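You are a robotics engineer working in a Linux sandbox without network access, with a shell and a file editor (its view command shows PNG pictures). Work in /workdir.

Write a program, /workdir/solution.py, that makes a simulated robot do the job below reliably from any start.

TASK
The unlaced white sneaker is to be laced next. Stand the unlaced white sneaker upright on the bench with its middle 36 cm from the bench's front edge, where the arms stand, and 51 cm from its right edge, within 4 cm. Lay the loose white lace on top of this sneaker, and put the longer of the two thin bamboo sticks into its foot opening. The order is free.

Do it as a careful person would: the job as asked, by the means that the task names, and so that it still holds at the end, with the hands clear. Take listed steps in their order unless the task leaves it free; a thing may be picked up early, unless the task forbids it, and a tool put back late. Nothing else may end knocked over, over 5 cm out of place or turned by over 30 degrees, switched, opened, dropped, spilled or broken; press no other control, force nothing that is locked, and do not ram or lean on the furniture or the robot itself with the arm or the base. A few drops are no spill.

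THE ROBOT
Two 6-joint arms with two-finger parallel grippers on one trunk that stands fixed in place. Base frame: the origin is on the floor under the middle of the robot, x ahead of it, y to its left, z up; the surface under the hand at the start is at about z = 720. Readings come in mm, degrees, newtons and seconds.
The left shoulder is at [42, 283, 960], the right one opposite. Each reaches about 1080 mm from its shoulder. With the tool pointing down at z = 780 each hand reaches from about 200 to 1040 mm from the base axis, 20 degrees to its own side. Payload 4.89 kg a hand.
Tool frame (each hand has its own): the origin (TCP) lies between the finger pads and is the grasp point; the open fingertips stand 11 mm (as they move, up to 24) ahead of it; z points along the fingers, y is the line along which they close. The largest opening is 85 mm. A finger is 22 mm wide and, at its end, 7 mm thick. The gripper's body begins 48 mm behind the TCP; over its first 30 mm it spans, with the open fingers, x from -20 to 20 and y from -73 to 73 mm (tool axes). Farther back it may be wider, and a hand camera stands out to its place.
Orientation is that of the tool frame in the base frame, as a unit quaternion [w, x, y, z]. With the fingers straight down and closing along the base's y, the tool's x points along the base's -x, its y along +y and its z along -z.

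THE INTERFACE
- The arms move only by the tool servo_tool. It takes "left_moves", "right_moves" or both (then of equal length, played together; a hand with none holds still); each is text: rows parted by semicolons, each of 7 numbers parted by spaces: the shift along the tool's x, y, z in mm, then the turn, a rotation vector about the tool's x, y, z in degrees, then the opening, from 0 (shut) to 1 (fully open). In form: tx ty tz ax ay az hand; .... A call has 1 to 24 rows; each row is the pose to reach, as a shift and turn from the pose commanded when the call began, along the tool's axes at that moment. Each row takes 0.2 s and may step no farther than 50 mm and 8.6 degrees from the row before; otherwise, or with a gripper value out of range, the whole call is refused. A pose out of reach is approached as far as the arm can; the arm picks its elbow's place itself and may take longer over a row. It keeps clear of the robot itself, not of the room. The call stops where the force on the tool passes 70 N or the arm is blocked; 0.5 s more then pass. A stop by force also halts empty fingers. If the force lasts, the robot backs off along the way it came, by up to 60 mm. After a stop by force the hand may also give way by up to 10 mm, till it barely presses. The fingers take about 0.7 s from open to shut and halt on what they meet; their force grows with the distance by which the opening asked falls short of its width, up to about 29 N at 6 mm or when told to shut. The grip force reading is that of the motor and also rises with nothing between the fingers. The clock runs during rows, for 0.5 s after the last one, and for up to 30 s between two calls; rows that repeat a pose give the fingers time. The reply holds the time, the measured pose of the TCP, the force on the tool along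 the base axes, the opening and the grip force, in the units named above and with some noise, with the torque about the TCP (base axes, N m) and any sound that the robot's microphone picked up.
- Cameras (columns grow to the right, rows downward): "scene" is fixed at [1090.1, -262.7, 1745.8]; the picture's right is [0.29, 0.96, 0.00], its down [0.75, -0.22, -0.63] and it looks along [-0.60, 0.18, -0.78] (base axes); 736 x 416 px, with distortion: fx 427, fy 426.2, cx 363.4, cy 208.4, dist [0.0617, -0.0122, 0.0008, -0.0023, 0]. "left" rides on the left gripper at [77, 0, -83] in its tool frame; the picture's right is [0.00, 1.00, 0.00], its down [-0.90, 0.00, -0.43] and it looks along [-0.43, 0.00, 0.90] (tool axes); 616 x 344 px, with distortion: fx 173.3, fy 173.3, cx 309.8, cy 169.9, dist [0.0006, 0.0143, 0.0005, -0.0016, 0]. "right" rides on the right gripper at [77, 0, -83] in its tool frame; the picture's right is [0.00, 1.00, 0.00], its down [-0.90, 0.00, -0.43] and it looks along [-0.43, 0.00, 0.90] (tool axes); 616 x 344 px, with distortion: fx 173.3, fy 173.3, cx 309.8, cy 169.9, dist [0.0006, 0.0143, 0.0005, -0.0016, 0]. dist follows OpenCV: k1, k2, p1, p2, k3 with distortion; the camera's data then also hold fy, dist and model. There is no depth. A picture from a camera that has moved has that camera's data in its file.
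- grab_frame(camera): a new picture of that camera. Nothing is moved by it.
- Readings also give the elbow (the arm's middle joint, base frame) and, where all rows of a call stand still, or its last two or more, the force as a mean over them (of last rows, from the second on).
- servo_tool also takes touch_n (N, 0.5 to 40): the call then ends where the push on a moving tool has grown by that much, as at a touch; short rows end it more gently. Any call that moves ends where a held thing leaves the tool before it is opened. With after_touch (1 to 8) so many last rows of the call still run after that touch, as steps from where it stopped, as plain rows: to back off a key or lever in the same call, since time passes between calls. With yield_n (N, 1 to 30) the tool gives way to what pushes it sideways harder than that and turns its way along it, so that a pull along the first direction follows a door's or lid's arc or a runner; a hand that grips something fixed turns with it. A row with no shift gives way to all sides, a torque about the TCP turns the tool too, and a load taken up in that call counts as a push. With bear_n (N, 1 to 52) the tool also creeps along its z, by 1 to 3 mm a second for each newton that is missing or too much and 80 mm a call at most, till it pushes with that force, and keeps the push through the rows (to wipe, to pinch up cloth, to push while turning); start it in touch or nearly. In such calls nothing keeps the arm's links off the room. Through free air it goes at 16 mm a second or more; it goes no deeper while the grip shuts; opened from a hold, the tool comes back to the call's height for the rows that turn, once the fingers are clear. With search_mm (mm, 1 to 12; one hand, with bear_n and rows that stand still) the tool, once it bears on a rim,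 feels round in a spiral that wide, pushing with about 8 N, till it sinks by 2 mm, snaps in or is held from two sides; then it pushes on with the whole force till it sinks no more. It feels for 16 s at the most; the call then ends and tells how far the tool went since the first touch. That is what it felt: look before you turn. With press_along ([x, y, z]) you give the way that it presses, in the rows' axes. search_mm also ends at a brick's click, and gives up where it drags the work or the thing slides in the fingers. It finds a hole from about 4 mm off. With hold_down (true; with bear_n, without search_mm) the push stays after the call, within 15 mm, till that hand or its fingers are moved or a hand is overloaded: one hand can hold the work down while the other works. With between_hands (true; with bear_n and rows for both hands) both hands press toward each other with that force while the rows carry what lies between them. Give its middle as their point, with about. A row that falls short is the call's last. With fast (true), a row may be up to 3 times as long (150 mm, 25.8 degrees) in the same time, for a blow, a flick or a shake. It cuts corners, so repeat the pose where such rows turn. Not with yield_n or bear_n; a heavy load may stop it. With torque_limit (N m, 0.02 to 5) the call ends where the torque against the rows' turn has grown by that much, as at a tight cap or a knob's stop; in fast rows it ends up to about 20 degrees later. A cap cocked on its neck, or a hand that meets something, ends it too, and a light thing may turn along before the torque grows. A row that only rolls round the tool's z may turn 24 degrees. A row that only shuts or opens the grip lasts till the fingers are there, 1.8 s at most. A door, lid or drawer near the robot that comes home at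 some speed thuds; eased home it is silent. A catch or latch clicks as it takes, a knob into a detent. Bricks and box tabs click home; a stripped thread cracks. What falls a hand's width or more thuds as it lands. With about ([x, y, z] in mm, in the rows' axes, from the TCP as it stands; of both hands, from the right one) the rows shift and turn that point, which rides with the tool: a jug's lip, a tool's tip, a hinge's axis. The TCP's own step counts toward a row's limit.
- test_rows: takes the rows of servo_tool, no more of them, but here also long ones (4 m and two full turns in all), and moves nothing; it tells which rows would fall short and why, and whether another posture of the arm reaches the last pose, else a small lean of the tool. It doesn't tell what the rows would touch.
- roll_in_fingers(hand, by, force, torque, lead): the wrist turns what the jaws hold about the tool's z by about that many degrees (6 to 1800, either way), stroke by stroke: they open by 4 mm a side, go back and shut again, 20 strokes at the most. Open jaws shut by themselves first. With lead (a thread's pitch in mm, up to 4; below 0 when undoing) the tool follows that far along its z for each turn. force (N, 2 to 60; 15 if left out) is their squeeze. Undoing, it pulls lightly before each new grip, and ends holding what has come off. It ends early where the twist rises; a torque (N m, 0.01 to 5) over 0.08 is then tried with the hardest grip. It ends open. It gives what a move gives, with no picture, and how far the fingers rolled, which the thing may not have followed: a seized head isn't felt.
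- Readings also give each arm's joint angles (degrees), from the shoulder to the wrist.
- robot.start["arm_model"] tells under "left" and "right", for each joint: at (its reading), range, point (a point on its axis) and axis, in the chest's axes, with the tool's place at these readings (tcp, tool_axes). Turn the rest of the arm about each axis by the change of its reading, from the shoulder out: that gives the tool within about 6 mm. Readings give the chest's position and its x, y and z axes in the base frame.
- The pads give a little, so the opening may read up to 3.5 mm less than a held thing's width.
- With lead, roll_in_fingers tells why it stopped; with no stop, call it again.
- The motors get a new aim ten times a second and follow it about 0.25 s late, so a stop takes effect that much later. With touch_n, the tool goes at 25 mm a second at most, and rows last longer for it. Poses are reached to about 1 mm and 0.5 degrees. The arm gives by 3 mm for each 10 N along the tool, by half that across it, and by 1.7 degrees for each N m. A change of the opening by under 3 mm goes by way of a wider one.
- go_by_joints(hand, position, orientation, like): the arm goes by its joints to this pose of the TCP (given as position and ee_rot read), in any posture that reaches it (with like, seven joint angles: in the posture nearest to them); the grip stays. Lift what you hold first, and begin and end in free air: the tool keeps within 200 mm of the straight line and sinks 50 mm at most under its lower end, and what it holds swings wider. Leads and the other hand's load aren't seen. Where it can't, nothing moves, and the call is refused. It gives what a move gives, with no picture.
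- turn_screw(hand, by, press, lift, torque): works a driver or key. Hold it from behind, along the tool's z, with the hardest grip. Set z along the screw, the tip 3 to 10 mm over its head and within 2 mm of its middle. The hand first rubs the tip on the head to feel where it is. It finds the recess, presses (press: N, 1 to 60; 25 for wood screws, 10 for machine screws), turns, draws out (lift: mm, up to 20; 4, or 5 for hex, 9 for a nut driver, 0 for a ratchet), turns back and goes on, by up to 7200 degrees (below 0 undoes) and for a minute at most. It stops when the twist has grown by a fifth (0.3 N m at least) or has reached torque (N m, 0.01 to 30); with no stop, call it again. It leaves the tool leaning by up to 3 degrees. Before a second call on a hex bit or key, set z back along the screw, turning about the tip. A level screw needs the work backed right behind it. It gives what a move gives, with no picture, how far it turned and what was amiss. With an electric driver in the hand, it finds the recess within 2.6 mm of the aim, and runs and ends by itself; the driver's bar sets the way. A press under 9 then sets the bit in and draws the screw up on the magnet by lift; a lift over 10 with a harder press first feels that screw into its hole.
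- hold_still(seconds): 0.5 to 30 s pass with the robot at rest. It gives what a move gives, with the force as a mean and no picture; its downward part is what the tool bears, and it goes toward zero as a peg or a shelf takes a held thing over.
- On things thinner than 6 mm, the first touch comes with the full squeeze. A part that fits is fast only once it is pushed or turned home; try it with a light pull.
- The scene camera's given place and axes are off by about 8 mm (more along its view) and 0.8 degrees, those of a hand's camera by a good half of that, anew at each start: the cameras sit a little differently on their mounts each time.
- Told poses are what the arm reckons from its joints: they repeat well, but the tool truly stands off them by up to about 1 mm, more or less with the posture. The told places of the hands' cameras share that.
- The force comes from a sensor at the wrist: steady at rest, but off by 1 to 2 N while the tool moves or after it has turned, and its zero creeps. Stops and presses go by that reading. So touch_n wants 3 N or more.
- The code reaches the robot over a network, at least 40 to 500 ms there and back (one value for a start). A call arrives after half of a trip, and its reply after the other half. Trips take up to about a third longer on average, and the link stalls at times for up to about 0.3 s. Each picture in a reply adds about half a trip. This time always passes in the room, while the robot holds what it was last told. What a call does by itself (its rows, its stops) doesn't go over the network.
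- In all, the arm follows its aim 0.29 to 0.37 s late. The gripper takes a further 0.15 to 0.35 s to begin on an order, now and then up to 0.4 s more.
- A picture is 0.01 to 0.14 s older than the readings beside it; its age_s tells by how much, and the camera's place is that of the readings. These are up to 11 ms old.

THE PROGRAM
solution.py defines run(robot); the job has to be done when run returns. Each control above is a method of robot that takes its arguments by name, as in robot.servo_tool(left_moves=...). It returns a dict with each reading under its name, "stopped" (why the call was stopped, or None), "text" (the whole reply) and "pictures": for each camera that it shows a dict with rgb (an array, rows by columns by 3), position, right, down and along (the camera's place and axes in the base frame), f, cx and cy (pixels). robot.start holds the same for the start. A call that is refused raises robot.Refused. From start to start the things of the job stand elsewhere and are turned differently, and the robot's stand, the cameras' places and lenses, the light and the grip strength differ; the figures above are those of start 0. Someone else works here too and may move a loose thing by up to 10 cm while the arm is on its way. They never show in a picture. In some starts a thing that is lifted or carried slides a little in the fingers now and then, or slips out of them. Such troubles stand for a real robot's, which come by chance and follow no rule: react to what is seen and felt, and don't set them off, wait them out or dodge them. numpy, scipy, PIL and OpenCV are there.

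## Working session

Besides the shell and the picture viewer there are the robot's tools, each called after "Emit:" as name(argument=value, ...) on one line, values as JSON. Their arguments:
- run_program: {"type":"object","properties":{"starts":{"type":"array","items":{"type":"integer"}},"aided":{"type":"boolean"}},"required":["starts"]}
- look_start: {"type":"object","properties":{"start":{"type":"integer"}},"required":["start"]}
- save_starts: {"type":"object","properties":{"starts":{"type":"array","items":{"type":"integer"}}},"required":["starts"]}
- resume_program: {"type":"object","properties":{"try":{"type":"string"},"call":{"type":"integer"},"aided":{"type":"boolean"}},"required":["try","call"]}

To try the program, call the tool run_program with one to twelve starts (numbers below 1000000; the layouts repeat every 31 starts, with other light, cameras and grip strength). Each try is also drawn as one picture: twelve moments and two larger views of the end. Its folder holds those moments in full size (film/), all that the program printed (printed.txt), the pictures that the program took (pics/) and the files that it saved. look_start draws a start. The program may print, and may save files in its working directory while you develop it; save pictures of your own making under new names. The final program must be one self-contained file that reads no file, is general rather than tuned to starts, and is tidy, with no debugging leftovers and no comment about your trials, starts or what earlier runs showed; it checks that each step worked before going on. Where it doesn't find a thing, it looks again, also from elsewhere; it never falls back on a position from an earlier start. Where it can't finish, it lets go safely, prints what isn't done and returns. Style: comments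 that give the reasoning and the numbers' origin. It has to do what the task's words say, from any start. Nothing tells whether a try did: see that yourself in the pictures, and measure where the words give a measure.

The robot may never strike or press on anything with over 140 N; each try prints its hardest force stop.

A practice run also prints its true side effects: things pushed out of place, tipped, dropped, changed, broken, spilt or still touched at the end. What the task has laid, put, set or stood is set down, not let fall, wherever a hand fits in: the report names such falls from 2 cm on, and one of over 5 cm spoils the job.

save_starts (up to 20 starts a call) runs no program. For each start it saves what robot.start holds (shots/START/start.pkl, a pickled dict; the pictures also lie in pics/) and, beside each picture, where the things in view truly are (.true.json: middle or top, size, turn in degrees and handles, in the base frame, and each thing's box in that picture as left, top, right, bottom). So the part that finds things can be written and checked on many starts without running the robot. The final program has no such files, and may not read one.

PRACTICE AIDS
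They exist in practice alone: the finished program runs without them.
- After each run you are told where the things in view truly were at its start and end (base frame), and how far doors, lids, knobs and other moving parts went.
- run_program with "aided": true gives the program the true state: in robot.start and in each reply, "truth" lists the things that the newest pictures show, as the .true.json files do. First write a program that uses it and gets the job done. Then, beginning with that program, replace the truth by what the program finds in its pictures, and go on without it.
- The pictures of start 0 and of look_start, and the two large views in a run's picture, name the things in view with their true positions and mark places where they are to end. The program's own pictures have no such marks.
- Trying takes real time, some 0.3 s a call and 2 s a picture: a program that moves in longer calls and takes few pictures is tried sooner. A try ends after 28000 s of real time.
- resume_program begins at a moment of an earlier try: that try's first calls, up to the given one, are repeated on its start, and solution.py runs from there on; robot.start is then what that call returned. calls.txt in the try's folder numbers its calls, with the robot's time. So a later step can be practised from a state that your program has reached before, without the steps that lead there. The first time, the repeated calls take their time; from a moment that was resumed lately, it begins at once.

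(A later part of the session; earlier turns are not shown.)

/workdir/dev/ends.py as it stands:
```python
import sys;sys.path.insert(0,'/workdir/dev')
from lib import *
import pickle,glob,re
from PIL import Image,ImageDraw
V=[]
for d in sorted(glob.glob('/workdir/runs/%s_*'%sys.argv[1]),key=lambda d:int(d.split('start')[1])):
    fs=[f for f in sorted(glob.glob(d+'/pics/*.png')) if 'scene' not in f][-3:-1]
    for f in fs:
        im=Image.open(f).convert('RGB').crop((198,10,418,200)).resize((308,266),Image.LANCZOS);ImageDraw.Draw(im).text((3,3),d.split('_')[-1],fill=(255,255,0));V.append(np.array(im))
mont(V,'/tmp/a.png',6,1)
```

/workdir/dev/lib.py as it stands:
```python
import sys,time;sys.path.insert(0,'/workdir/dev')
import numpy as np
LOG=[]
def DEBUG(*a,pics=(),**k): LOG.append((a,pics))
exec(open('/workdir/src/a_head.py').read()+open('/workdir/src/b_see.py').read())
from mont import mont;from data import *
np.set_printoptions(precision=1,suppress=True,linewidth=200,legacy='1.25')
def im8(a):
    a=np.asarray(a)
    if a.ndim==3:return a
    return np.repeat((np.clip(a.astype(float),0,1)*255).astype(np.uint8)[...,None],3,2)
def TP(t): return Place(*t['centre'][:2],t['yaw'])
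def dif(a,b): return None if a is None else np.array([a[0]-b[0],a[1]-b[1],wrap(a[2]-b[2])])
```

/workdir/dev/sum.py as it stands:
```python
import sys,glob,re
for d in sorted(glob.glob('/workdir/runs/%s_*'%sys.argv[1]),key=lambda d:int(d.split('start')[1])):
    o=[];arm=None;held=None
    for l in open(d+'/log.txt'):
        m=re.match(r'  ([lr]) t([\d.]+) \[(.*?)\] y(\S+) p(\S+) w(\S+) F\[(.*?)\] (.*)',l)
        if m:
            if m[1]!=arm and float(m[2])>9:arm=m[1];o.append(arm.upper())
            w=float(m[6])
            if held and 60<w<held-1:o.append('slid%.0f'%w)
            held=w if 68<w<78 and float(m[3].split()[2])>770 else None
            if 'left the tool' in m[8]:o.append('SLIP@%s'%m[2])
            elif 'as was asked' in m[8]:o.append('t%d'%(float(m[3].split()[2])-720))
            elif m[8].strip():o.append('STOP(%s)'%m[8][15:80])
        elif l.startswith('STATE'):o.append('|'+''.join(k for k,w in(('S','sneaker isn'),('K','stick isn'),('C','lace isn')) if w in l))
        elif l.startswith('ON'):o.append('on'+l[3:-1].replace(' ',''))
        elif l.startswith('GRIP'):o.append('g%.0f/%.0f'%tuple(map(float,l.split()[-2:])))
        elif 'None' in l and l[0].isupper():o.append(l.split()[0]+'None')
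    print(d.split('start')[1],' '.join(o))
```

Emit:
run_program(starts=[0,2,5,11,12,14,15,16,17,18,19,35])

```text
start 0: the program ran to its end; ended at 192 s after 94 calls; force stops 0; side effects: none; picture: runs/025_start0/film.png
truly, at the start (base frame, mm): unlaced white sneaker middle [317.0, 56.0, 773.0], turned -42.0 degrees; workbench top [535.0, -20.0, 720.0], turned -90.0 degrees; white lace middle [351.0, -257.0, 727.0]; bamboo lacing stick middle [570.0, 125.0, 722.0], turned 65.0 degrees; white sneaker middle [691.0, 245.0, 773.0], turned -54.0 degrees; striped lace middle [679.0, 297.0, 750.0]; shoe cleaner spray trigger middle [509.0, -531.0, 900.0], turned to -0.0 degrees (shut 0.0, open 20.0); brown dusting brush middle [705.0, -385.0, 737.0], turned -2.0 degrees; cream polishing rag middle [722.0, -133.0, 726.0], its own corners [[643.0, -107.0, 723.0], [645.0, -108.0, 729.0], [794.0, -97.0, 729.0], [792.0, -94.0, 723.0]], 55% lying open; sponge middle [550.0, -450.0, 736.0]; blue palm brush middle [849.0, 232.0, 735.0], turned -65.0 degrees; black canvas shoe middle [818.0, 60.0, 764.0], turned -6.0 degrees
truly, at the end (base frame, mm): unlaced white sneaker middle [525.0, -120.0, 773.0], turned 89.0 degrees; workbench top [535.0, -20.0, 720.0], turned -90.0 degrees; white lace middle [528.0, -95.0, 802.0]; bamboo lacing stick middle [527.0, -193.0, 792.0], turned 91.0 degrees; cream polishing rag middle [722.0, -133.0, 726.0], its own corners [[643.0, -107.0, 723.0], [645.0, -108.0, 729.0], [794.0, -97.0, 729.0], [792.0, -94.0, 723.0]], 55% lying open; black canvas shoe middle [757.0, -32.0, 764.0], turned 169.0 degrees; shoe cleaner spray trigger middle [509.0, -531.0, 900.0], turned to -0.0 degrees (shut 0.0, open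 20.0)
truly, parts that move: shoe cleaner spray trigger turns from 0 (shut) to 20 (open) degrees: -0 at the start, -0 to -0 on the way, -0 at the end
Done: the sneaker stands at its place, with the stick in it and the lace on top.
rounds 4

start 2: the program ran to its end; ended at 221 s after 108 calls; force stops 0; side effects: none; picture: runs/025_start2/film.png
truly, at the start (base frame, mm): unlaced white sneaker middle [329.0, 18.0, 773.0], turned -43.0 degrees; workbench top [535.0, -20.0, 720.0], turned -90.0 degrees; white lace middle [351.0, -257.0, 727.0]; bamboo lacing stick middle [570.0, 125.0, 722.0], turned 65.0 degrees; shoe cleaner spray trigger middle [510.0, -531.0, 900.0], turned to -0.0 degrees (shut 0.0, open 20.0); shoe cleaner spray middle [520.0, -560.0, 832.0], turned -70.0 degrees; brown dusting brush middle [705.0, -385.0, 737.0], turned -2.0 degrees; sponge middle [550.0, -450.0, 736.0]; white sneaker middle [691.0, 245.0, 773.0], turned -54.0 degrees; pale buffing brush middle [645.0, -510.0, 737.0], turned -95.0 degrees; striped lace middle [679.0, 297.0, 750.0]; black polishing brush middle [720.0, -515.0, 737.0], turned -86.0 degrees; lid of the black polish middle [815.0, -450.0, 735.0], turned -90.0 degrees
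truly, at the end (base frame, mm): unlaced white sneaker middle [535.0, -115.0, 773.0], turned 89.0 degrees; workbench top [535.0, -20.0, 720.0], turned -90.0 degrees; white lace middle [542.0, -90.0, 802.0]; bamboo lacing stick middle [538.0, -186.0, 791.0], turned 91.0 degrees; cream polishing rag middle [722.0, -133.0, 726.0], its own corners [[643.0, -107.0, 723.0], [645.0, -108.0, 729.0], [794.0, -96.0, 729.0], [792.0, -94.0, 723.0]], 55% lying open; black canvas shoe middle [757.0, -31.0, 764.0], turned 169.0 degrees; shoe cleaner spray trigger middle [510.0, -531.0, 900.0], turned to -0.0 degrees (shut 0.0, open 20.0)
truly, parts that move: shoe cleaner spray trigger turns from 0 (shut) to 20 (open) degrees: -0 at the start, -0 to -0 on the way, -0 at the end
Done: the sneaker stands at its place, with the stick in it and the lace on top.
rounds 5

start 5: the program ran to its end; ended at 209 s after 110 calls; force stops 0; side effects: none; picture: runs/025_start5/film.png
truly, at the start (base frame, mm): unlaced white sneaker middle [335.0, 15.0, 773.0], turned -87.0 degrees; workbench top [485.0, -20.0, 720.0], turned -90.0 degrees; white lace middle [301.0, -257.0, 727.0]; bamboo lacing stick middle [520.0, 125.0, 722.0], turned 65.0 degrees; shoe cleaner spray trigger middle [460.0, -531.0, 900.0], turned to -0.0 degrees (shut 0.0, open 20.0); brown dusting brush middle [655.0, -385.0, 737.0], turned -2.0 degrees; white sneaker middle [641.0, 245.0, 773.0], turned -54.0 degrees; sponge middle [500.0, -450.0, 736.0]; striped lace middle [629.0, 297.0, 750.0]; shoe cleaner spray middle [470.0, -560.0, 832.0], turned -70.0 degrees; cream polishing rag middle [672.0, -133.0, 726.0], its own corners [[593.0, -107.0, 723.0], [595.0, -108.0, 729.0],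 [744.0, -96.0, 729.0], [742.0, -94.0, 723.0]], 55% lying open; pale buffing brush middle [595.0, -510.0, 737.0], turned -95.0 degrees; black polishing brush middle [670.0, -515.0, 737.0], turned -86.0 degrees; lid of the black polish middle [765.0, -450.0, 735.0], turned -90.0 degrees
truly, at the end (base frame, mm): unlaced white sneaker middle [488.0, -116.0, 773.0], turned 89.0 degrees; workbench top [485.0, -20.0, 720.0], turned -90.0 degrees; white lace middle [492.0, -90.0, 801.0]; bamboo lacing stick middle [490.0, -189.0, 792.0], turned 90.0 degrees; cream polishing rag middle [672.0, -133.0, 726.0], its own corners [[593.0, -107.0, 723.0], [595.0, -108.0, 729.0], [744.0, -96.0, 729.0], [742.0, -94.0, 723.0]], 55% lying open; black canvas shoe middle [707.0, -31.0, 764.0], turned 169.0 degrees; shoe cleaner spray trigger middle [460.0, -531.0, 900.0], turned to -0.0 degrees (shut 0.0, open 20.0)
truly, parts that move: shoe cleaner spray trigger turns from 0 (shut) to 20 (open) degrees: -0 at the start, -0 to -0 on the way, -0 at the end
Done: the sneaker stands at its place, with the stick in it and the lace on top.
rounds 5

start 11: the program ran to its end; ended at 231 s after 116 calls; force stops 0; side effects: none; picture: runs/025_start11/film.png
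truly, at the start (base frame, mm): unlaced white sneaker middle [318.0, 111.0, 773.0], turned 87.0 degrees; workbench top [485.0, -20.0, 720.0], turned -90.0 degrees; white lace middle [301.0, -257.0, 727.0]; bamboo lacing stick middle [520.0, 125.0, 722.0], turned 65.0 degrees; shoe cleaner spray trigger middle [459.0, -531.0, 900.0], turned to -0.0 degrees (shut 0.0, open 20.0); white sneaker middle [641.0, 245.0, 773.0], turned -54.0 degrees; brown dusting brush middle [655.0, -385.0, 737.0], turned -2.0 degrees; striped lace middle [629.0, 297.0, 750.0]; cream polishing rag middle [672.0, -133.0, 726.0], its own corners [[593.0, -107.0, 723.0], [595.0, -108.0, 729.0], [744.0, -97.0, 729.0], [742.0, -94.0, 723.0]], 55% lying open; sponge middle [500.0, -450.0, 736.0]; lid of the black polish middle [765.0, -450.0, 735.0], turned -90.0 degrees; pale buffing brush middle [595.0, -510.0, 737.0], turned -95.0 degrees; black polishing brush middle [670.0, -515.0, 737.0], turned -86.0 degrees; tin of black polish middle [765.0, -450.0, 730.0], turned -90.0 degrees; shoe cleaner spray middle [470.0, -560.0, 832.0], turned -70.0 degrees; black canvas shoe middle [707.0, -32.0, 764.0], turned 169.0 degrees
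truly, at the end (base frame, mm): unlaced white sneaker middle [482.0, -112.0, 773.0], turned 90.0 degrees; workbench top [485.0, -20.0, 720.0], turned -90.0 degrees; white lace middle [484.0, -87.0, 803.0]; bamboo lacing stick middle [484.0, -185.0, 792.0], turned 90.0 degrees; cream polishing rag middle [672.0, -133.0, 726.0], its own corners [[593.0, -107.0, 723.0], [595.0, -108.0, 729.0], [744.0, -97.0, 729.0], [742.0, -94.0, 723.0]], 55% lying open; black canvas shoe middle [707.0, -32.0, 764.0], turned 169.0 degrees; shoe cleaner spray trigger middle [459.0, -531.0, 900.0], turned to -0.0 degrees (shut 0.0, open 20.0)
truly, parts that move: shoe cleaner spray trigger turns from 0 (shut) to 20 (open) degrees: -0 at the start, -0 to -0 on the way, -0 at the end
Done: the sneaker stands at its place, with the stick in it and the lace on top.
rounds 5

start 12: the program ran to its end; ended at 212 s after 109 calls; force stops 0; side effects: none; picture: runs/025_start12/film.png
truly, at the start (base frame, mm): unlaced white sneaker middle [410.0, 218.0, 773.0], turned -135.0 degrees; workbench top [585.0, 30.0, 720.0], turned -90.0 degrees; white lace middle [401.0, -207.0, 727.0]; bamboo lacing stick middle [620.0, 175.0, 722.0], turned 65.0 degrees; shoe cleaner spray trigger middle [559.0, -481.0, 900.0], turned to -0.0 degrees (shut 0.0, open 20.0); striped lace middle [729.0, 347.0, 750.0]; cream polishing rag middle [772.0, -83.0, 726.0], its own corners [[693.0, -57.0, 723.0], [695.0, -58.0, 729.0], [844.0, -47.0, 729.0], [842.0, -44.0, 723.0]], 55% lying open; brown dusting brush middle [755.0, -335.0, 737.0], turned -2.0 degrees; white sneaker middle [741.0, 295.0, 773.0], turned -54.0 degrees; sponge middle [600.0, -400.0, 736.0]
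truly, at the end (base frame, mm): unlaced white sneaker middle [579.0, -63.0, 773.0], turned 90.0 degrees; white lace middle [585.0, -39.0, 804.0]; bamboo lacing stick middle [582.0, -137.0, 792.0], turned 90.0 degrees; cream polishing rag middle [772.0, -83.0, 726.0], its own corners [[693.0, -57.0, 723.0], [695.0, -58.0, 729.0], [844.0, -47.0, 729.0], [842.0, -44.0, 723.0]], 55% lying open; black canvas shoe middle [807.0, 18.0, 764.0], turned 169.0 degrees; shoe cleaner spray trigger middle [559.0, -481.0, 900.0], turned to -0.0 degrees (shut 0.0, open 20.0)
truly, parts that move: shoe cleaner spray trigger turns from 0 (shut) to 20 (open) degrees: -0 at the start, -0 to -0 on the way, -0 at the end
Done: the sneaker stands at its place, with the stick in it and the lace on top.
rounds 4

start 14: the program ran to its end; ended at 190 s after 98 calls; force stops 0; side effects: none; picture: runs/025_start14/film.png
truly, at the start (base frame, mm): unlaced white sneaker middle [339.0, 28.0, 773.0], turned -139.0 degrees; workbench top [535.0, -20.0, 720.0], turned -90.0 degrees; white lace middle [351.0, -257.0, 727.0]; bamboo lacing stick middle [570.0, 125.0, 722.0], turned 65.0 degrees; striped lace middle [679.0, 297.0, 750.0]; white sneaker middle [691.0, 245.0, 773.0], turned -54.0 degrees; shoe cleaner spray trigger middle [509.0, -531.0, 900.0], turned to -0.0 degrees (shut 0.0, open 20.0); blue palm brush middle [849.0, 232.0, 735.0], turned -65.0 degrees; sponge middle [550.0, -450.0, 736.0]; brown dusting brush middle [705.0, -385.0, 737.0], turned -2.0 degrees; cream polishing rag middle [722.0, -133.0, 726.0], its own corners [[643.0, -107.0, 723.0], [645.0, -108.0, 729.0], [794.0, -97.0, 729.0], [792.0, -94.0, 723.0]], 55% lying open; black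 canvas shoe middle [818.0, 60.0, 764.0], turned -6.0 degrees; black lace middle [881.0, 161.0, 742.0]; shoe cleaner spray middle [520.0, -560.0, 832.0], turned -70.0 degrees
truly, at the end (base frame, mm): unlaced white sneaker middle [531.0, -120.0, 773.0], turned 90.0 degrees; workbench top [535.0, -20.0, 720.0], turned -90.0 degrees; white lace middle [535.0, -95.0, 803.0]; bamboo lacing stick middle [532.0, -193.0, 792.0], turned 90.0 degrees; cream polishing rag middle [722.0, -133.0, 726.0], its own corners [[643.0, -107.0, 723.0], [645.0, -108.0, 729.0], [794.0, -97.0, 729.0], [792.0, -94.0, 723.0]], 55% lying open; black canvas shoe middle [757.0, -32.0, 764.0], turned 169.0 degrees; shoe cleaner spray trigger middle [509.0, -531.0, 900.0], turned to -0.0 degrees (shut 0.0, open 20.0)
truly, parts that move: shoe cleaner spray trigger turns from 0 (shut) to 20 (open) degrees: -0 at the start, -0 to -0 on the way, -0 at the end
Done: the sneaker stands at its place, with the stick in it and the lace on top.
rounds 4

start 15: the program ran to its end; ended at 218 s after 114 calls; force stops 0; side effects: none; picture: runs/025_start15/film.png
truly, at the start (base frame, mm): unlaced white sneaker middle [299.0, 78.0, 773.0], turned 46.0 degrees; workbench top [535.0, -20.0, 720.0], turned -90.0 degrees; white lace middle [351.0, -257.0, 727.0]; bamboo lacing stick middle [570.0, 125.0, 722.0], turned 65.0 degrees; striped lace middle [679.0, 297.0, 750.0]; white sneaker middle [691.0, 245.0, 773.0], turned -54.0 degrees; shoe cleaner spray trigger middle [510.0, -531.0, 900.0], turned to -0.0 degrees (shut 0.0, open 20.0); cream polishing rag middle [722.0, -133.0, 726.0], its own corners [[643.0, -107.0, 723.0], [645.0, -108.0, 729.0], [794.0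, -96.0, 729.0], [792.0, -94.0, 723.0]], 55% lying open; brown dusting brush middle [705.0, -385.0, 737.0], turned -2.0 degrees; black canvas shoe middle [757.0, -31.0, 764.0], turned 169.0 degrees; sponge middle [550.0, -450.0, 736.0]; beige skate shoe middle [950.0, 425.0, 867.0], turned 19.0 degrees
truly, at the end (base frame, mm): unlaced white sneaker middle [528.0, -116.0, 773.0], turned 91.0 degrees; workbench top [535.0, -20.0, 720.0], turned -90.0 degrees; white lace middle [533.0, -93.0, 803.0]; bamboo lacing stick middle [530.0, -187.0, 792.0], turned 91.0 degrees; cream polishing rag middle [722.0, -133.0, 726.0], its own corners [[643.0, -107.0, 723.0], [645.0, -108.0, 729.0], [794.0, -96.0, 729.0], [792.0, -94.0, 723.0]], 55% lying open; black canvas shoe middle [757.0, -31.0, 764.0], turned 169.0 degrees; shoe cleaner spray trigger middle [510.0, -531.0, 900.0], turned to -0.0 degrees (shut 0.0, open 20.0)
truly, parts that move: shoe cleaner spray trigger turns from 0 (shut) to 20 (open) degrees: -0 at the start, -0 to -0 on the way, -0 at the end
Done: the sneaker stands at its place, with the stick in it and the lace on top.
rounds 5

start 16: the program ran to its end; ended at 316 s after 183 calls; force stops 0; side effects: none; picture: runs/025_start16/film.png
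truly, at the start (base frame, mm): unlaced white sneaker middle [378.0, 158.0, 773.0], turned 130.0 degrees; workbench top [535.0, 30.0, 720.0], turned -90.0 degrees; white lace middle [351.0, -207.0, 727.0]; bamboo lacing stick middle [570.0, 175.0, 722.0], turned 65.0 degrees; cream polishing rag middle [722.0, -83.0, 726.0], its own corners [[643.0, -57.0, 723.0], [645.0, -58.0, 729.0], [794.0, -47.0, 729.0], [792.0, -44.0, 723.0]], 55% lying open; striped lace middle [679.0, 347.0, 750.0]; shoe cleaner spray trigger middle [509.0, -481.0, 900.0], turned to -0.0 degrees (shut 0.0, open 20.0); white sneaker middle [691.0, 295.0, 773.0], turned -54.0 degrees; black canvas shoe middle [757.0, 18.0, 764.0], turned 169.0 degrees; beige skate shoe middle [950.0, 475.0, 867.0], turned 19.0 degrees; brown dusting brush middle [705.0, -335.0, 737.0], turned -2.0 degrees
truly, at the end (base frame, mm): unlaced white sneaker middle [526.0, -71.0, 773.0], turned 90.0 degrees; workbench top [535.0, 30.0, 720.0], turned -90.0 degrees; white lace middle [535.0, -41.0, 800.0]; bamboo lacing stick middle [531.0, -142.0, 791.0], turned 91.0 degrees; cream polishing rag middle [722.0, -83.0, 726.0], its own corners [[643.0, -57.0, 723.0], [645.0, -58.0, 729.0], [794.0, -47.0, 729.0], [792.0, -44.0, 723.0]], 55% lying open; black canvas shoe middle [757.0, 18.0, 764.0], turned 169.0 degrees; shoe cleaner spray trigger middle [509.0, -481.0, 900.0], turned to -0.0 degrees (shut 0.0, open 20.0)
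truly, parts that move: shoe cleaner spray trigger turns from 0 (shut) to 20 (open) degrees: -0 at the start, -0 to -0 on the way, -0 at the end
Done: the sneaker stands at its place, with the stick in it and the lace on top.
rounds 7

start 17: the program ran to its end; ended at 309 s after 169 calls; force stops 0; side effects: none; picture: runs/025_start17/film.png
truly, at the start (base frame, mm): unlaced white sneaker middle [336.0, 35.0, 773.0], turned 179.0 degrees; workbench top [535.0, -70.0, 720.0], turned -90.0 degrees; white lace middle [351.0, -307.0, 727.0]; bamboo lacing stick middle [570.0, 75.0, 722.0], turned 65.0 degrees; shoe cleaner spray trigger middle [509.0, -581.0, 900.0], turned to -0.0 degrees (shut 0.0, open 20.0); white sneaker middle [691.0, 195.0, 773.0], turned -54.0 degrees; striped lace middle [679.0, 247.0, 750.0]; black canvas shoe middle [818.0, 10.0, 764.0], turned -6.0 degrees; blue palm brush middle [849.0, 182.0, 735.0], turned -65.0 degrees; brown dusting brush middle [705.0, -435.0, 737.0], turned -2.0 degrees; sponge middle [550.0, -500.0, 736.0]; black lace middle [881.0, 111.0, 742.0]; black canvas shoe middle [757.0, -82.0, 764.0], turned 169.0 degrees; shoe cleaner spray middle [520.0, -610.0, 832.0], turned -70.0 degrees; black lace middle [887.0, 126.0, 730.0]
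truly, at the end (base frame, mm): unlaced white sneaker middle [531.0, -168.0, 773.0], turned 91.0 degrees; workbench top [535.0, -70.0, 720.0], turned -90.0 degrees; white lace middle [533.0, -144.0, 802.0]; bamboo lacing stick middle [532.0, -240.0, 792.0], turned 91.0 degrees; cream polishing rag middle [722.0, -183.0, 726.0], its own corners [[643.0, -157.0, 723.0], [645.0, -158.0, 729.0], [794.0, -147.0, 729.0], [792.0, -144.0, 723.0]], 55% lying open; black canvas shoe middle [757.0, -82.0, 764.0], turned 169.0 degrees; shoe cleaner spray trigger middle [509.0, -581.0, 900.0], turned to -0.0 degrees (shut 0.0, open 20.0)
truly, parts that move: shoe cleaner spray trigger turns from 0 (shut) to 20 (open) degrees: -0 at the start, -0 to -0 on the way, -0 at the end
Done: the sneaker stands at its place, with the stick in it and the lace on top.
rounds 8

start 18: the program ran to its end; ended at 177 s after 97 calls; force stops 0; side effects: none; picture: runs/025_start18/film.png
truly, at the start (base frame, mm): unlaced white sneaker middle [386.0, 167.0, 773.0], turned -92.0 degrees; workbench top [535.0, -20.0, 720.0], turned -90.0 degrees; white lace middle [351.0, -257.0, 727.0]; bamboo lacing stick middle [570.0, 125.0, 722.0], turned 65.0 degrees; striped lace middle [679.0, 297.0, 750.0]; white sneaker middle [691.0, 245.0, 773.0], turned -54.0 degrees; cream polishing rag middle [722.0, -133.0, 726.0], its own corners [[643.0, -107.0, 723.0], [645.0, -108.0, 729.0], [794.0, -97.0, 729.0], [792.0, -94.0, 723.0]], 55% lying open; black canvas shoe middle [757.0, -32.0, 764.0], turned 169.0 degrees; beige skate shoe middle [950.0, 425.0, 867.0], turned 19.0 degrees
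truly, at the end (base frame, mm): unlaced white sneaker middle [526.0, -118.0, 773.0], turned 90.0 degrees; workbench top [535.0, -20.0, 720.0], turned -90.0 degrees; white lace middle [533.0, -92.0, 802.0]; bamboo lacing stick middle [528.0, -192.0, 793.0], turned 90.0 degrees; cream polishing rag middle [722.0, -133.0, 726.0], its own corners [[643.0, -107.0, 723.0], [645.0, -108.0, 729.0], [794.0, -97.0, 729.0], [792.0, -94.0, 723.0]], 55% lying open; black canvas shoe middle [757.0, -32.0, 764.0], turned 169.0 degrees; shoe cleaner spray trigger middle [509.0, -531.0, 900.0], turned to -0.0 degrees (shut 0.0, open 20.0)
truly, parts that move: shoe cleaner spray trigger turns from 0 (shut) to 20 (open) degrees: -0 at the start, -0 to -0 on the way, -0 at the end
Done: the sneaker stands at its place, with the stick in it and the lace on top.
rounds 4

start 19: the program ran to its end; ended at 230 s after 105 calls; force stops 0; side effects: none; picture: runs/025_start19/film.png
truly, at the start (base frame, mm): unlaced white sneaker middle [311.0, 166.0, 773.0], turned -166.0 degrees; workbench top [485.0, -20.0, 720.0], turned -90.0 degrees; white lace middle [301.0, -258.0, 727.0]; bamboo lacing stick middle [520.0, 125.0, 722.0], turned 65.0 degrees; striped lace middle [628.0, 297.0, 750.0]; beige skate shoe middle [899.0, 425.0, 867.0], turned 19.0 degrees; shoe cleaner spray trigger middle [459.0, -531.0, 900.0], turned to -0.0 degrees (shut 0.0, open 20.0); cream polishing rag middle [671.0, -133.0, 726.0], its own corners [[593.0, -107.0, 723.0], [595.0, -109.0, 729.0], [743.0, -97.0, 729.0], [741.0, -94.0, 723.0]], 55% lying open; white sneaker middle [640.0, 245.0, 773.0], turned -54.0 degrees; brown dusting brush middle [655.0, -385.0, 737.0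], turned -2.0 degrees; black canvas shoe middle [706.0, -32.0, 764.0], turned 169.0 degrees; orange-heeled running shoe middle [940.0, 338.0, 849.0], turned 11.0 degrees; sponge middle [500.0, -450.0, 736.0]; beige skate shoe middle [880.0, 457.0, 777.0], turned 13.0 degrees; blue palm brush middle [799.0, 232.0, 735.0], turned -65.0 degrees; orange-heeled running shoe middle [904.0, 372.0, 771.0], turned 7.0 degrees
truly, at the end (base frame, mm): unlaced white sneaker middle [481.0, -127.0, 773.0], turned 90.0 degrees; workbench top [485.0, -20.0, 720.0], turned -90.0 degrees; white lace middle [486.0, -104.0, 803.0]; bamboo lacing stick middle [482.0, -202.0, 793.0], turned 91.0 degrees; cream polishing rag middle [671.0, -133.0, 726.0], its own corners [[593.0, -107.0, 723.0], [595.0, -109.0, 729.0], [743.0, -97.0, 729.0], [741.0, -94.0, 723.0]], 55% lying open; black canvas shoe middle [706.0, -32.0, 764.0], turned 169.0 degrees; shoe cleaner spray trigger middle [459.0, -531.0, 900.0], turned to -0.0 degrees (shut 0.0, open 20.0)
truly, parts that move: shoe cleaner spray trigger turns from 0 (shut) to 20 (open) degrees: -0 at the start, -0 to -0 on the way, -0 at the end
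Done: the sneaker stands at its place, with the stick in it and the lace on top.
rounds 4

start 35: the program ran to its end; ended at 188 s after 98 calls; force stops 0; side effects: none; picture: runs/025_start35/film.png
truly, at the start (base frame, mm): unlaced white sneaker middle [458.0, 27.0, 773.0], turned 93.0 degrees; workbench top [585.0, -20.0, 720.0], turned -90.0 degrees; white lace middle [401.0, -257.0, 727.0]; bamboo lacing stick middle [620.0, 125.0, 722.0], turned 65.0 degrees; shoe cleaner spray trigger middle [559.0, -531.0, 900.0], turned to -0.0 degrees (shut 0.0, open 20.0); white sneaker middle [741.0, 245.0, 773.0], turned -54.0 degrees; striped lace middle [729.0, 297.0, 750.0]; sponge middle [600.0, -450.0, 736.0]; shoe cleaner spray middle [570.0, -560.0, 832.0], turned -70.0 degrees
truly, at the end (base frame, mm): unlaced white sneaker middle [593.0, -119.0, 773.0], turned 90.0 degrees; workbench top [585.0, -20.0, 720.0], turned -90.0 degrees; white lace middle [598.0, -95.0, 804.0]; bamboo lacing stick middle [594.0, -194.0, 793.0], turned 90.0 degrees; cream polishing rag middle [772.0, -133.0, 726.0], its own corners [[693.0, -107.0, 723.0], [695.0, -108.0, 729.0], [844.0, -97.0, 729.0], [842.0, -94.0, 723.0]], 55% lying open; black canvas shoe middle [807.0, -32.0, 764.0], turned 169.0 degrees; shoe cleaner spray trigger middle [559.0, -531.0, 900.0], turned to -0.0 degrees (shut 0.0, open 20.0)
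truly, parts that move: shoe cleaner spray trigger turns from 0 (shut) to 20 (open) degrees: -0 at the start, -0 to -0 on the way, -0 at the end
Done: the sneaker stands at its place, with the stick in it and the lace on top.
rounds 4
```

```bash
cd /workdir; cp -r src dev/src_025; python3 dev/sum.py 025; python3 dev/ends.py 025
```

```text
0 R |SKC on[0.022,0.023] |KC g65/0 g65/0 t24 t24 on[0.021,0.029] |C g-30/0 g-30/0 t100 t100 on[0.305,0.176] |
2 R |SKC t65 on[0.037,0.026] |SKC on[0.024,0.024] |KC g66/0 g65/0 t24 t24 on[0.024,0.023] |C g-30/0 g-30/0 t99 t99 on[0.290,0.182] |
5 R |SKC t92 t91 t90 on[0.038,0.027] |SKC on[0.023,0.017] |KC g65/0 g65/0 t24 t24 on[0.017,0.020] |C g-30/0 g-30/0 t100 t100 on[0.204,0.123] |
11 R |SKC TRACKNone on[0.022,0.019] |KC g65/0 g65/0 t24 t24 SLIP@92.8 on[0.019,0.022] |KC g65/0 g65/0 t24 t24 on[0.018,0.022] |C g-30/0 g-30/0 t99 t99 on[0.278,0.154] |
12 R L |SKC R on[0.024,0.018] |KC L g66/0 g65/0 t23 t24 t24 R on[0.020,0.024] |C g-30/0 g-30/0 t100 t100 on[0.282,0.139] |
14 R |SKC on[0.020,0.016] |KC g66/0 g65/0 t24 t24 on[0.017,0.024] |C g-30/0 g-30/0 t100 t99 t99 on[0.241,0.146] |
15 R |SKC on[0.026,0.029] |KC g65/0 g65/0 t24 t24 SLIP@87.1 on[0.028,0.027] |KC g65/0 g65/0 t24 t24 on[0.030,0.031] |C g-30/0 g-30/0 t101 t101 on[0.280,0.153] |
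16 R |SKC slid69 SLIP@39.9 slid67 t99 t99 on[0.025,0.018] |SKC slid66 SLIP@68.2 on[0.033,0.020] |SKC slid66 SLIP@93.8 on[0.034,0.020] |SKC on[0.024,0.018] |KC L g66/0 g66/0 t24 t24 R on[0.017,0.027] |C g-30/0 g-30/0 t99 t99 on[0.207,0.118] |
17 R |SKC slid66 SLIP@38.8 on[0.021,0.038] |SKC slid66 SLIP@68.8 on[0.032,0.021] |SKC on[0.024,0.021] |KC g65/0 g65/0 t23 t23 SLIP@144.0 on[0.019,0.023] |KC g65/0 g65/0 t24 t24 SLIP@177.9 on[0.022,0.024] |KC g65/0 g65/0 t23 t23 on[0.016,0.022] |C g-30/0 g-30/0 t99 t99 on[0.252,0.175] |
18 R |SKC on[0.023,0.020] |KC g65/0 g65/0 t24 t24 on[0.018,0.026] |C g-30/0 g-30/0 t100 t100 on[0.248,0.110] |
19 R L |SKC R on[0.028,0.022] |KC g65/0 g65/0 t23 t23 on[0.025,0.029] |C g-30/0 g-40/0 t101 t101 t100 on[0.261,0.174] |
35 R |SKC on[0.023,0.021] |KC g65/0 g65/0 t23 t23 t135 t134 on[0.018,0.019] |C g-30/0 g-30/0 t101 t101 on[0.236,0.177] |
```

View /tmp/a.png

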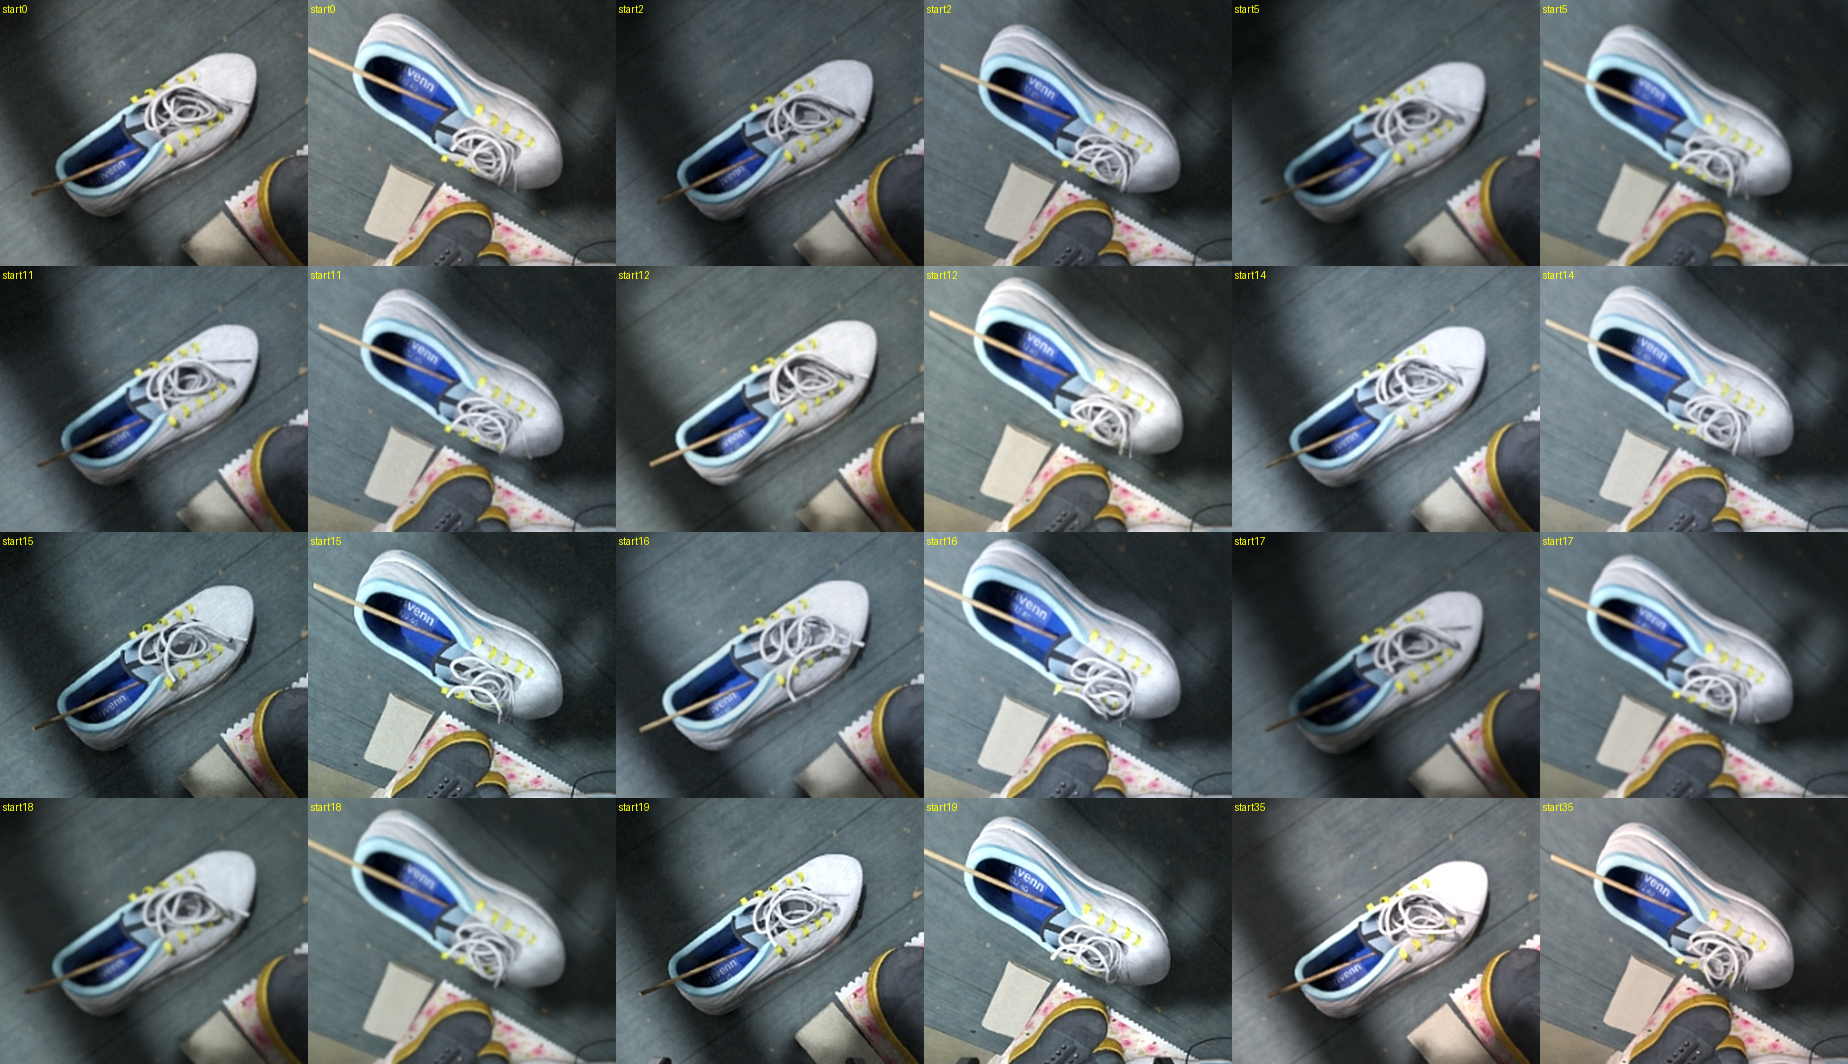

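```bash
cd /workdir; f(){ echo == $1; grep -v "^cand\|^loops\|^room\|^line\|^ON\|^BARE\|PIC" runs/025_start$1/log.txt | sed -n "/^STATE/,\$p" | sed -n "$2" | cut -c1-150; }; f 2 1,22p; f 5 1,18p; f 16 4,52p
```

```text
== 2
STATE Place(x=328.559, y=18.141, yaw=-42.573) ["the sneaker isn't at its place", "the stick isn't in the foot opening", "the lace isn't on the sneaker
  r t24.1 [ 426.7  -55.2 1175. ] y-0 p0 w85.1 F[-0.5 -0.6  0.4] 
TRACK Place(x=327.506, y=17.708, yaw=-42.537)
END Place(x=536.9, y=-114.600, yaw=90) 0.0
SPOT [411.9 -69.6 720. ] 167.287
  r t27.7 [294.1  48.3 913.9] y-43 p0 w85.1 F[-3.1 -0.9 -1.5] 
TRACK Place(x=329.574, y=17.765, yaw=-40.279)
  r t30.1 [294.8  45.2 859. ] y-40 p-0 w85.1 F[-3.  -0.7 -1.1] 
  r t34.5 [293.4  46.3 785. ] y-40 p-0 w85.1 F[-0.1 -0.5 -0.2] stopped in row 17 (right hand): the force on the tool changed by as much as was asked; 
  r t35.8 [293.8  46.4 785. ] y-40 p-0 w85.1 F[-3.   0.9  2.2] 
  r t37.9 [294.7  46.5 784.7] y-40 p0 w66.9 F[-3.6  0.1  3. ] 
  r t39.6 [294.7  46.5 784.7] y-40 p0 w85.1 F[-0.4 -0.4  0.7] 
  r t41.8 [295.3  46.7 909.6] y-40 p-0 w85.1 F[-0.4 -1.1 -0.6] 
  r t44.1 [433.1 -53.2 940.2] y-35 p27 w85.1 F[-0.4 -1.3  0.7] 
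  r t48.0 [316.1  20.1 992.3] y35 p-17 w85.1 F[5.8 1.9 2.9] 
MEASURE [Place(x=384.883, y=-52.380, yaw=-43.908), Place(x=385.443, y=-52.784, yaw=-44.627)]
STATE Place(x=385.443, y=-52.784, yaw=-44.627) ["the sneaker isn't at its place", "the stick isn't in the foot opening", "the lace isn't on the sneake
  r t51.2 [ 425.7  -54.6 1175.6] y0 p-0 w85.1 F[2.6 0.3 2.3] 
TRACK Place(x=383.921, y=-52.867, yaw=-44.419)
END Place(x=536.9, y=-114.600, yaw=90) 0.0
SPOT [411.9 -69.6 720. ] 167.904
  r t54.6 [351.9 -22.4 913.8] y-44 p-0 w85.1 F[-0.2 -0.2 -0.1] 
== 5
STATE Place(x=333.908, y=15.605, yaw=-86.728) ["the sneaker isn't at its place", "the stick isn't in the foot opening", "the lace isn't on the sneaker
  r t22.9 [ 379.8  -58.  1174.2] y0 p-0 w85.0 F[-0.1 -0.2  0.3] 
TRACK Place(x=334.248, y=17.104, yaw=-87.089)
END Place(x=489.9, y=-117.399, yaw=90) 0.0
SPOT [349.9 -57.4 720. ] 171.187
  r t26.9 [331.1  62.6 914.1] y-87 p0 w85.0 F[-0.5  0.2 -1.7] 
TRACK Place(x=333.553, y=13.869, yaw=-86.865)
  r t28.9 [329.7  59.1 859.2] y-87 p0 w85.0 F[-0.8  0.  -1.6] 
  r t32.1 [329.7  58.4 812.3] y-87 p0 w85.0 F[-0.7 -0.5 -0.4] stopped in row 12 (right hand): the force on the tool changed by as much as was asked; t
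  r t33.2 [329.9  58.8 811.5] y-87 p0 w85.0 F[0.2 0.2 0.3] stopped in row 3 (right hand): the force on the tool changed by as much as was asked; the c
  r t34.4 [329.9  58.8 810.9] y-87 p0 w85.0 F[-0.5 -0.2  0.2] stopped in row 3 (right hand): the force on the tool changed by as much as was asked; th
  r t36.3 [330.4  58.8 911.1] y-87 p0 w85.0 F[-0.3  0.3 -0.8] 
  r t39.1 [444.3 -53.6 940.5] y-35 p27 w85.0 F[-0.1 -0.4  1.9] 
  r t42.8 [327.2  19.6 992.9] y35 p-17 w85.0 F[1.5 0.1 1.7] 
MEASURE [Place(x=414.198, y=-31.675, yaw=-89.721), Place(x=414.355, y=-31.025, yaw=-90.525)]
STATE Place(x=414.355, y=-31.025, yaw=-90.525) ["the sneaker isn't at its place", "the stick isn't in the foot opening", "the lace isn't on the sneake
  r t45.7 [ 379.9  -57.3 1173.9] y-0 p-0 w85.0 F[ 0.3 -0.2  1.8] 
TRACK Place(x=413.659, y=-30.200, yaw=-90.151)
== 16
END Place(x=528.3, y=-71.0, yaw=90) 0.0
SPOT [403.3   4.  720. ] 166.234
  r t25.3 [411.9 127.  914. ] y-49 p0 w85.3 F[-0.3  0.6 -1. ] 
TRACK Place(x=381.158, y=158.616, yaw=130.843)
  r t27.1 [411.7 124.9 858.6] y-49 p0 w85.3 F[-0.4  0.4 -0.9] 
  r t31.0 [411.5 125.1 784.1] y-49 p0 w85.3 F[ 0.1 -0.1  0.4] 
  r t33.4 [411.3 124.8 784.4] y-49 p0 w73.6 F[ 0.3 -0.8  1. ] 
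  r t35.3 [411.3 125.2 822.4] y-49 p0 w73.6 F[ 0.3 -0.4 -3.6] 
  r t37.8 [432.6 -28.9 821. ] y-49 p0 w73.6 F[ 0.2  0.3 -3.1] 
  r t39.9 [405.4 -40.7 823.4] y-89 p0 w69.2 F[-0.1 -0.1 -1. ] stopped in row 7 (right hand): the held thing left the tool; the commanded pose is now t
  r t41.7 [406.8 -40.9 819.5] y-89 p0 w66.8 F[-0.3 -0.4  3.8] stopped in row 6 (right hand): the force on the tool changed by as much as was asked; th
  r t43.1 [406.5 -41.1 819.6] y-89 p0 w69.7 F[-0.3  0.2  1.8] stopped in row 4 (right hand): the force on the tool changed by as much as was asked; th
  r t44.5 [405.6 -41.  819.3] y-89 p0 w85.3 F[-0.3  0.3  0.5] 
  r t46.2 [405.3 -40.9 910.3] y-89 p0 w85.3 F[-0.2  0.5 -0.2] 
  r t48.9 [516.3 -84.  941. ] y-35 p27 w85.3 F[-1.1  1.4  1.1] 
  r t52.2 [399.1  -9.3 992.6] y35 p-17 w85.3 F[ 1.5 -0.2  2.8] 
MEASURE [Place(x=396.917, y=-0.353, yaw=110.972), Place(x=395.961, y=0.985, yaw=111.038)]
IN [-82.7 -23.7] [-29.2 -18.1] 32.0 0.028
IN [-105.8  -33.1] [24.5 43.3] 32.0 0.048
STATE Place(x=395.961, y=0.985, yaw=111.038) ["the sneaker isn't at its place", "the stick isn't in the foot opening", "the lace isn't on the sneaker"
  r t54.7 [ 417.9  -11.3 1175.1] y0 p0 w85.3 F[0.1 0.2 2.5] 
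TRACK Place(x=399.143, y=-0.624, yaw=110.970)
END Place(x=528.3, y=-71.0, yaw=90) 0.0
SPOT [433.3 -26.  720. ] 164.438
  r t58.2 [416.3 -42.2 914. ] y-69 p0 w85.3 F[0.1 0.5 0.5] 
TRACK Place(x=396.977, y=-0.674, yaw=110.641)
  r t60.0 [414.  -43.  859.1] y-69 p-0 w85.3 F[-0.   0.5  0.6] 
  r t64.1 [413.9 -42.3 783.9] y-69 p0 w85.3 F[-0.4 -0.3  0.2] 
  r t66.0 [413.7 -42.5 784.1] y-69 p0 w74.1 F[-0.2 -0.2  0.5] 
  r t68.2 [414.2 -41.8 821.6] y-69 p-0 w66.3 F[ 0.1  0.1 -0.4] stopped in row 6 (right hand): the held thing left the tool; the commanded pose is now 
  r t69.6 [414.1 -41.8 821.6] y-69 p-0 w85.3 F[-0.1  0.2 -0.5] 
  r t71.3 [413.7 -42.  910.2] y-69 p0 w85.3 F[ 0.1  0.1 -0.3] 
  r t73.5 [512.5 -87.7 940.9] y-35 p27 w85.3 F[-1.4  1.3  0.6] 
  r t76.9 [393.6 -14.3 992.5] y35 p-17 w85.3 F[ 1.7 -0.4  1.9] 
MEASURE [Place(x=402.390, y=-7.280, yaw=110.828), Place(x=401.299, y=-6.456, yaw=110.834)]
IN [-107.2  -29.8] [24.  42.5] 32.0 0.072
IN [-87.8 -29.9] [-29.5 -21.2] 32.0 0.054
IN [-80.2 -32.8] [40.7 26.6] 32.0 0.112
STATE Place(x=401.299, y=-6.456, yaw=110.834) ["the sneaker isn't at its place", "the stick isn't in the foot opening", "the lace isn't on the sneaker
  r t79.3 [ 418.3  -11.  1174.4] y0 p-0 w85.3 F[ 0.1 -0.1  1.9] 
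TRACK Place(x=404.145, y=-7.882, yaw=110.826)
END Place(x=528.3, y=-71.0, yaw=90) 0.0
SPOT [433.3 -26.  720. ] 164.438
  r t82.8 [420.8 -50.1 914.3] y-69 p0 w85.3 F[ 0.3  0.5 -0.1] 
TRACK Place(x=402.138, y=-7.921, yaw=110.358)
  r t84.7 [419.3 -49.7 859. ] y-69 p0 w85.3 F[ 0.2  0.3 -0.1] 
  r t88.8 [418.1 -50.2 784.4] y-69 p0 w85.3 F[0.4 0.1 0.6] 
  r t91.2 [418.8 -50.3 784.6] y-69 p0 w74.1 F[-0.3 -1.   3. ] 
  r t93.8 [418.3 -49.3 821.3] y-69 p0 w66.3 F[ 0.3  0.1 -0.2] stopped in row 6 (right hand): the held thing left the tool; the commanded pose is now t
```

```bash
cd /workdir; for d in runs/009_* runs/011_* runs/017_* runs/025_*; do grep -B3 "left the tool" $d/log.txt 2>/dev/null| grep "^  [lr] t" | awk -v d=$d '{l=$0; if (l ~ /left the tool/) print d, substr(p,1,58), "->", substr(l,1,56); p=l}'; done | cut -c6-
```

```text
009_start4   l t33.8 [462.1 -18.1 822.1] y-86 p0 w74.0 F[ 0.3  0.1 -3 ->   l t36.0 [ 460.2 -107.9  831.1] y-86 p-0 w0.0 F[-0.3  0
011_start12   r t38.0 [443.9 105.2 823.3] y46 p0 w74.0 F[-0.6  0.2 -3. ->   r t42.4 [413.4  26.1 825.8] y-89 p0 w41.5 F[-6.1 -0.9 
011_start41   r t76.7 [513.7 -24.9 822.4] y89 p0 w73.9 F[ 0.3  0.6 -2. ->   r t82.1 [ 525.7 -115.   823. ] y-74 p1 w26.7 F[-3.6 -6
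017_start12   l t41.9 [440.1 253.6 783.9] y46 p0 w74.0 F[ 0.1 -0.6  1. ->   l t44.2 [439.7 252.5 821.9] y46 p0 w66.0 F[ 0.5 -0.6  
017_start12   l t140.3 [596.6 125.5 909.9] y65 p-0 w3.6 F[-0.1 -0.1 -1 ->   l t143.0 [481.3  -0.7 926.9] y89 p0 w0.0 F[-0.2 -0.8 -
017_start12   l t143.0 [481.3  -0.7 926.9] y89 p0 w0.0 F[-0.2 -0.8 -1. ->   r t192.7 [ 533.3 -143.6  943.5] y89 p21 w0.0 F[ 4.2  1
017_start6   r t82.4 [496.9  74.1 744.1] y65 p0 w3.6 F[-0.1  0.  -0.  ->   r t84.9 [496.5  73.6 845.9] y65 p0 w0.0 F[ 0.5  0.  -0
017_start9   l t68.1 [384.3 132.9 820.6] y-40 p0 w74.0 F[-0.3 -0.5 -4 ->   l t70.4 [401.9   5.  822.7] y-40 p0 w65.6 F[-0.3 -0.6 
017_start9   r t158.7 [547.1  77.1 744.3] y65 p0 w3.6 F[-0.4  0.7  0. ->   r t161.0 [547.1  76.7 844.8] y65 p0 w0.0 F[-0.3  2.3 -
025_start11   r t89.5 [496.4  73.9 744.3] y65 p0 w3.6 F[-0.4 -0.1  0.2 ->   r t92.8 [496.5  74.2 895. ] y65 p0 w0.0 F[ 0.5  0.  -0
025_start15   r t85.0 [545.9  74.4 744.2] y65 p-0 w3.7 F[ 0.2 -0.   0. ->   r t87.1 [546.2  75.3 819.6] y65 p0 w0.0 F[1.1 0.3 0.9]
025_start16   r t37.8 [432.6 -28.9 821. ] y-49 p0 w73.6 F[ 0.2  0.3 -3 ->   r t39.9 [405.4 -40.7 823.4] y-89 p0 w69.2 F[-0.1 -0.1 
025_start16   r t66.0 [413.7 -42.5 784.1] y-69 p0 w74.1 F[-0.2 -0.2  0 ->   r t68.2 [414.2 -41.8 821.6] y-69 p-0 w66.3 F[ 0.1  0.1
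025_start16   r t91.2 [418.8 -50.3 784.6] y-69 p0 w74.1 F[-0.3 -1.   3 ->   r t93.8 [418.3 -49.3 821.3] y-69 p0 w66.3 F[ 0.3  0.1 
025_start17   r t36.0 [382.3  37.3 783.5] y-1 p0 w73.6 F[ 0.6 -0.4  1. ->   r t38.8 [382.4  37.6 822. ] y-1 p0 w66.0 F[-0.6  0.5  
025_start17   r t66.3 [382.9  37.  822.4] y-1 p-0 w73.6 F[ 0.   0.1 -3 ->   r t68.8 [432.2 -81.6 821.6] y-1 p0 w66.4 F[ 0.1  0.3 -
025_start17   r t141.0 [545.4  24.7 744. ] y65 p0 w3.6 F[-0.1 -0.2  0. ->   r t144.0 [545.6  25.1 882.7] y65 p0 w0.0 F[ 0.4 -0.1 -
025_start17   r t175.4 [541.7  21.8 744.2] y65 p0 w3.6 F[-0.1 -0.   0. ->   r t177.9 [541.3  21.5 843.2] y65 p0 w0.0 F[ 0.2 -0.3 -
```

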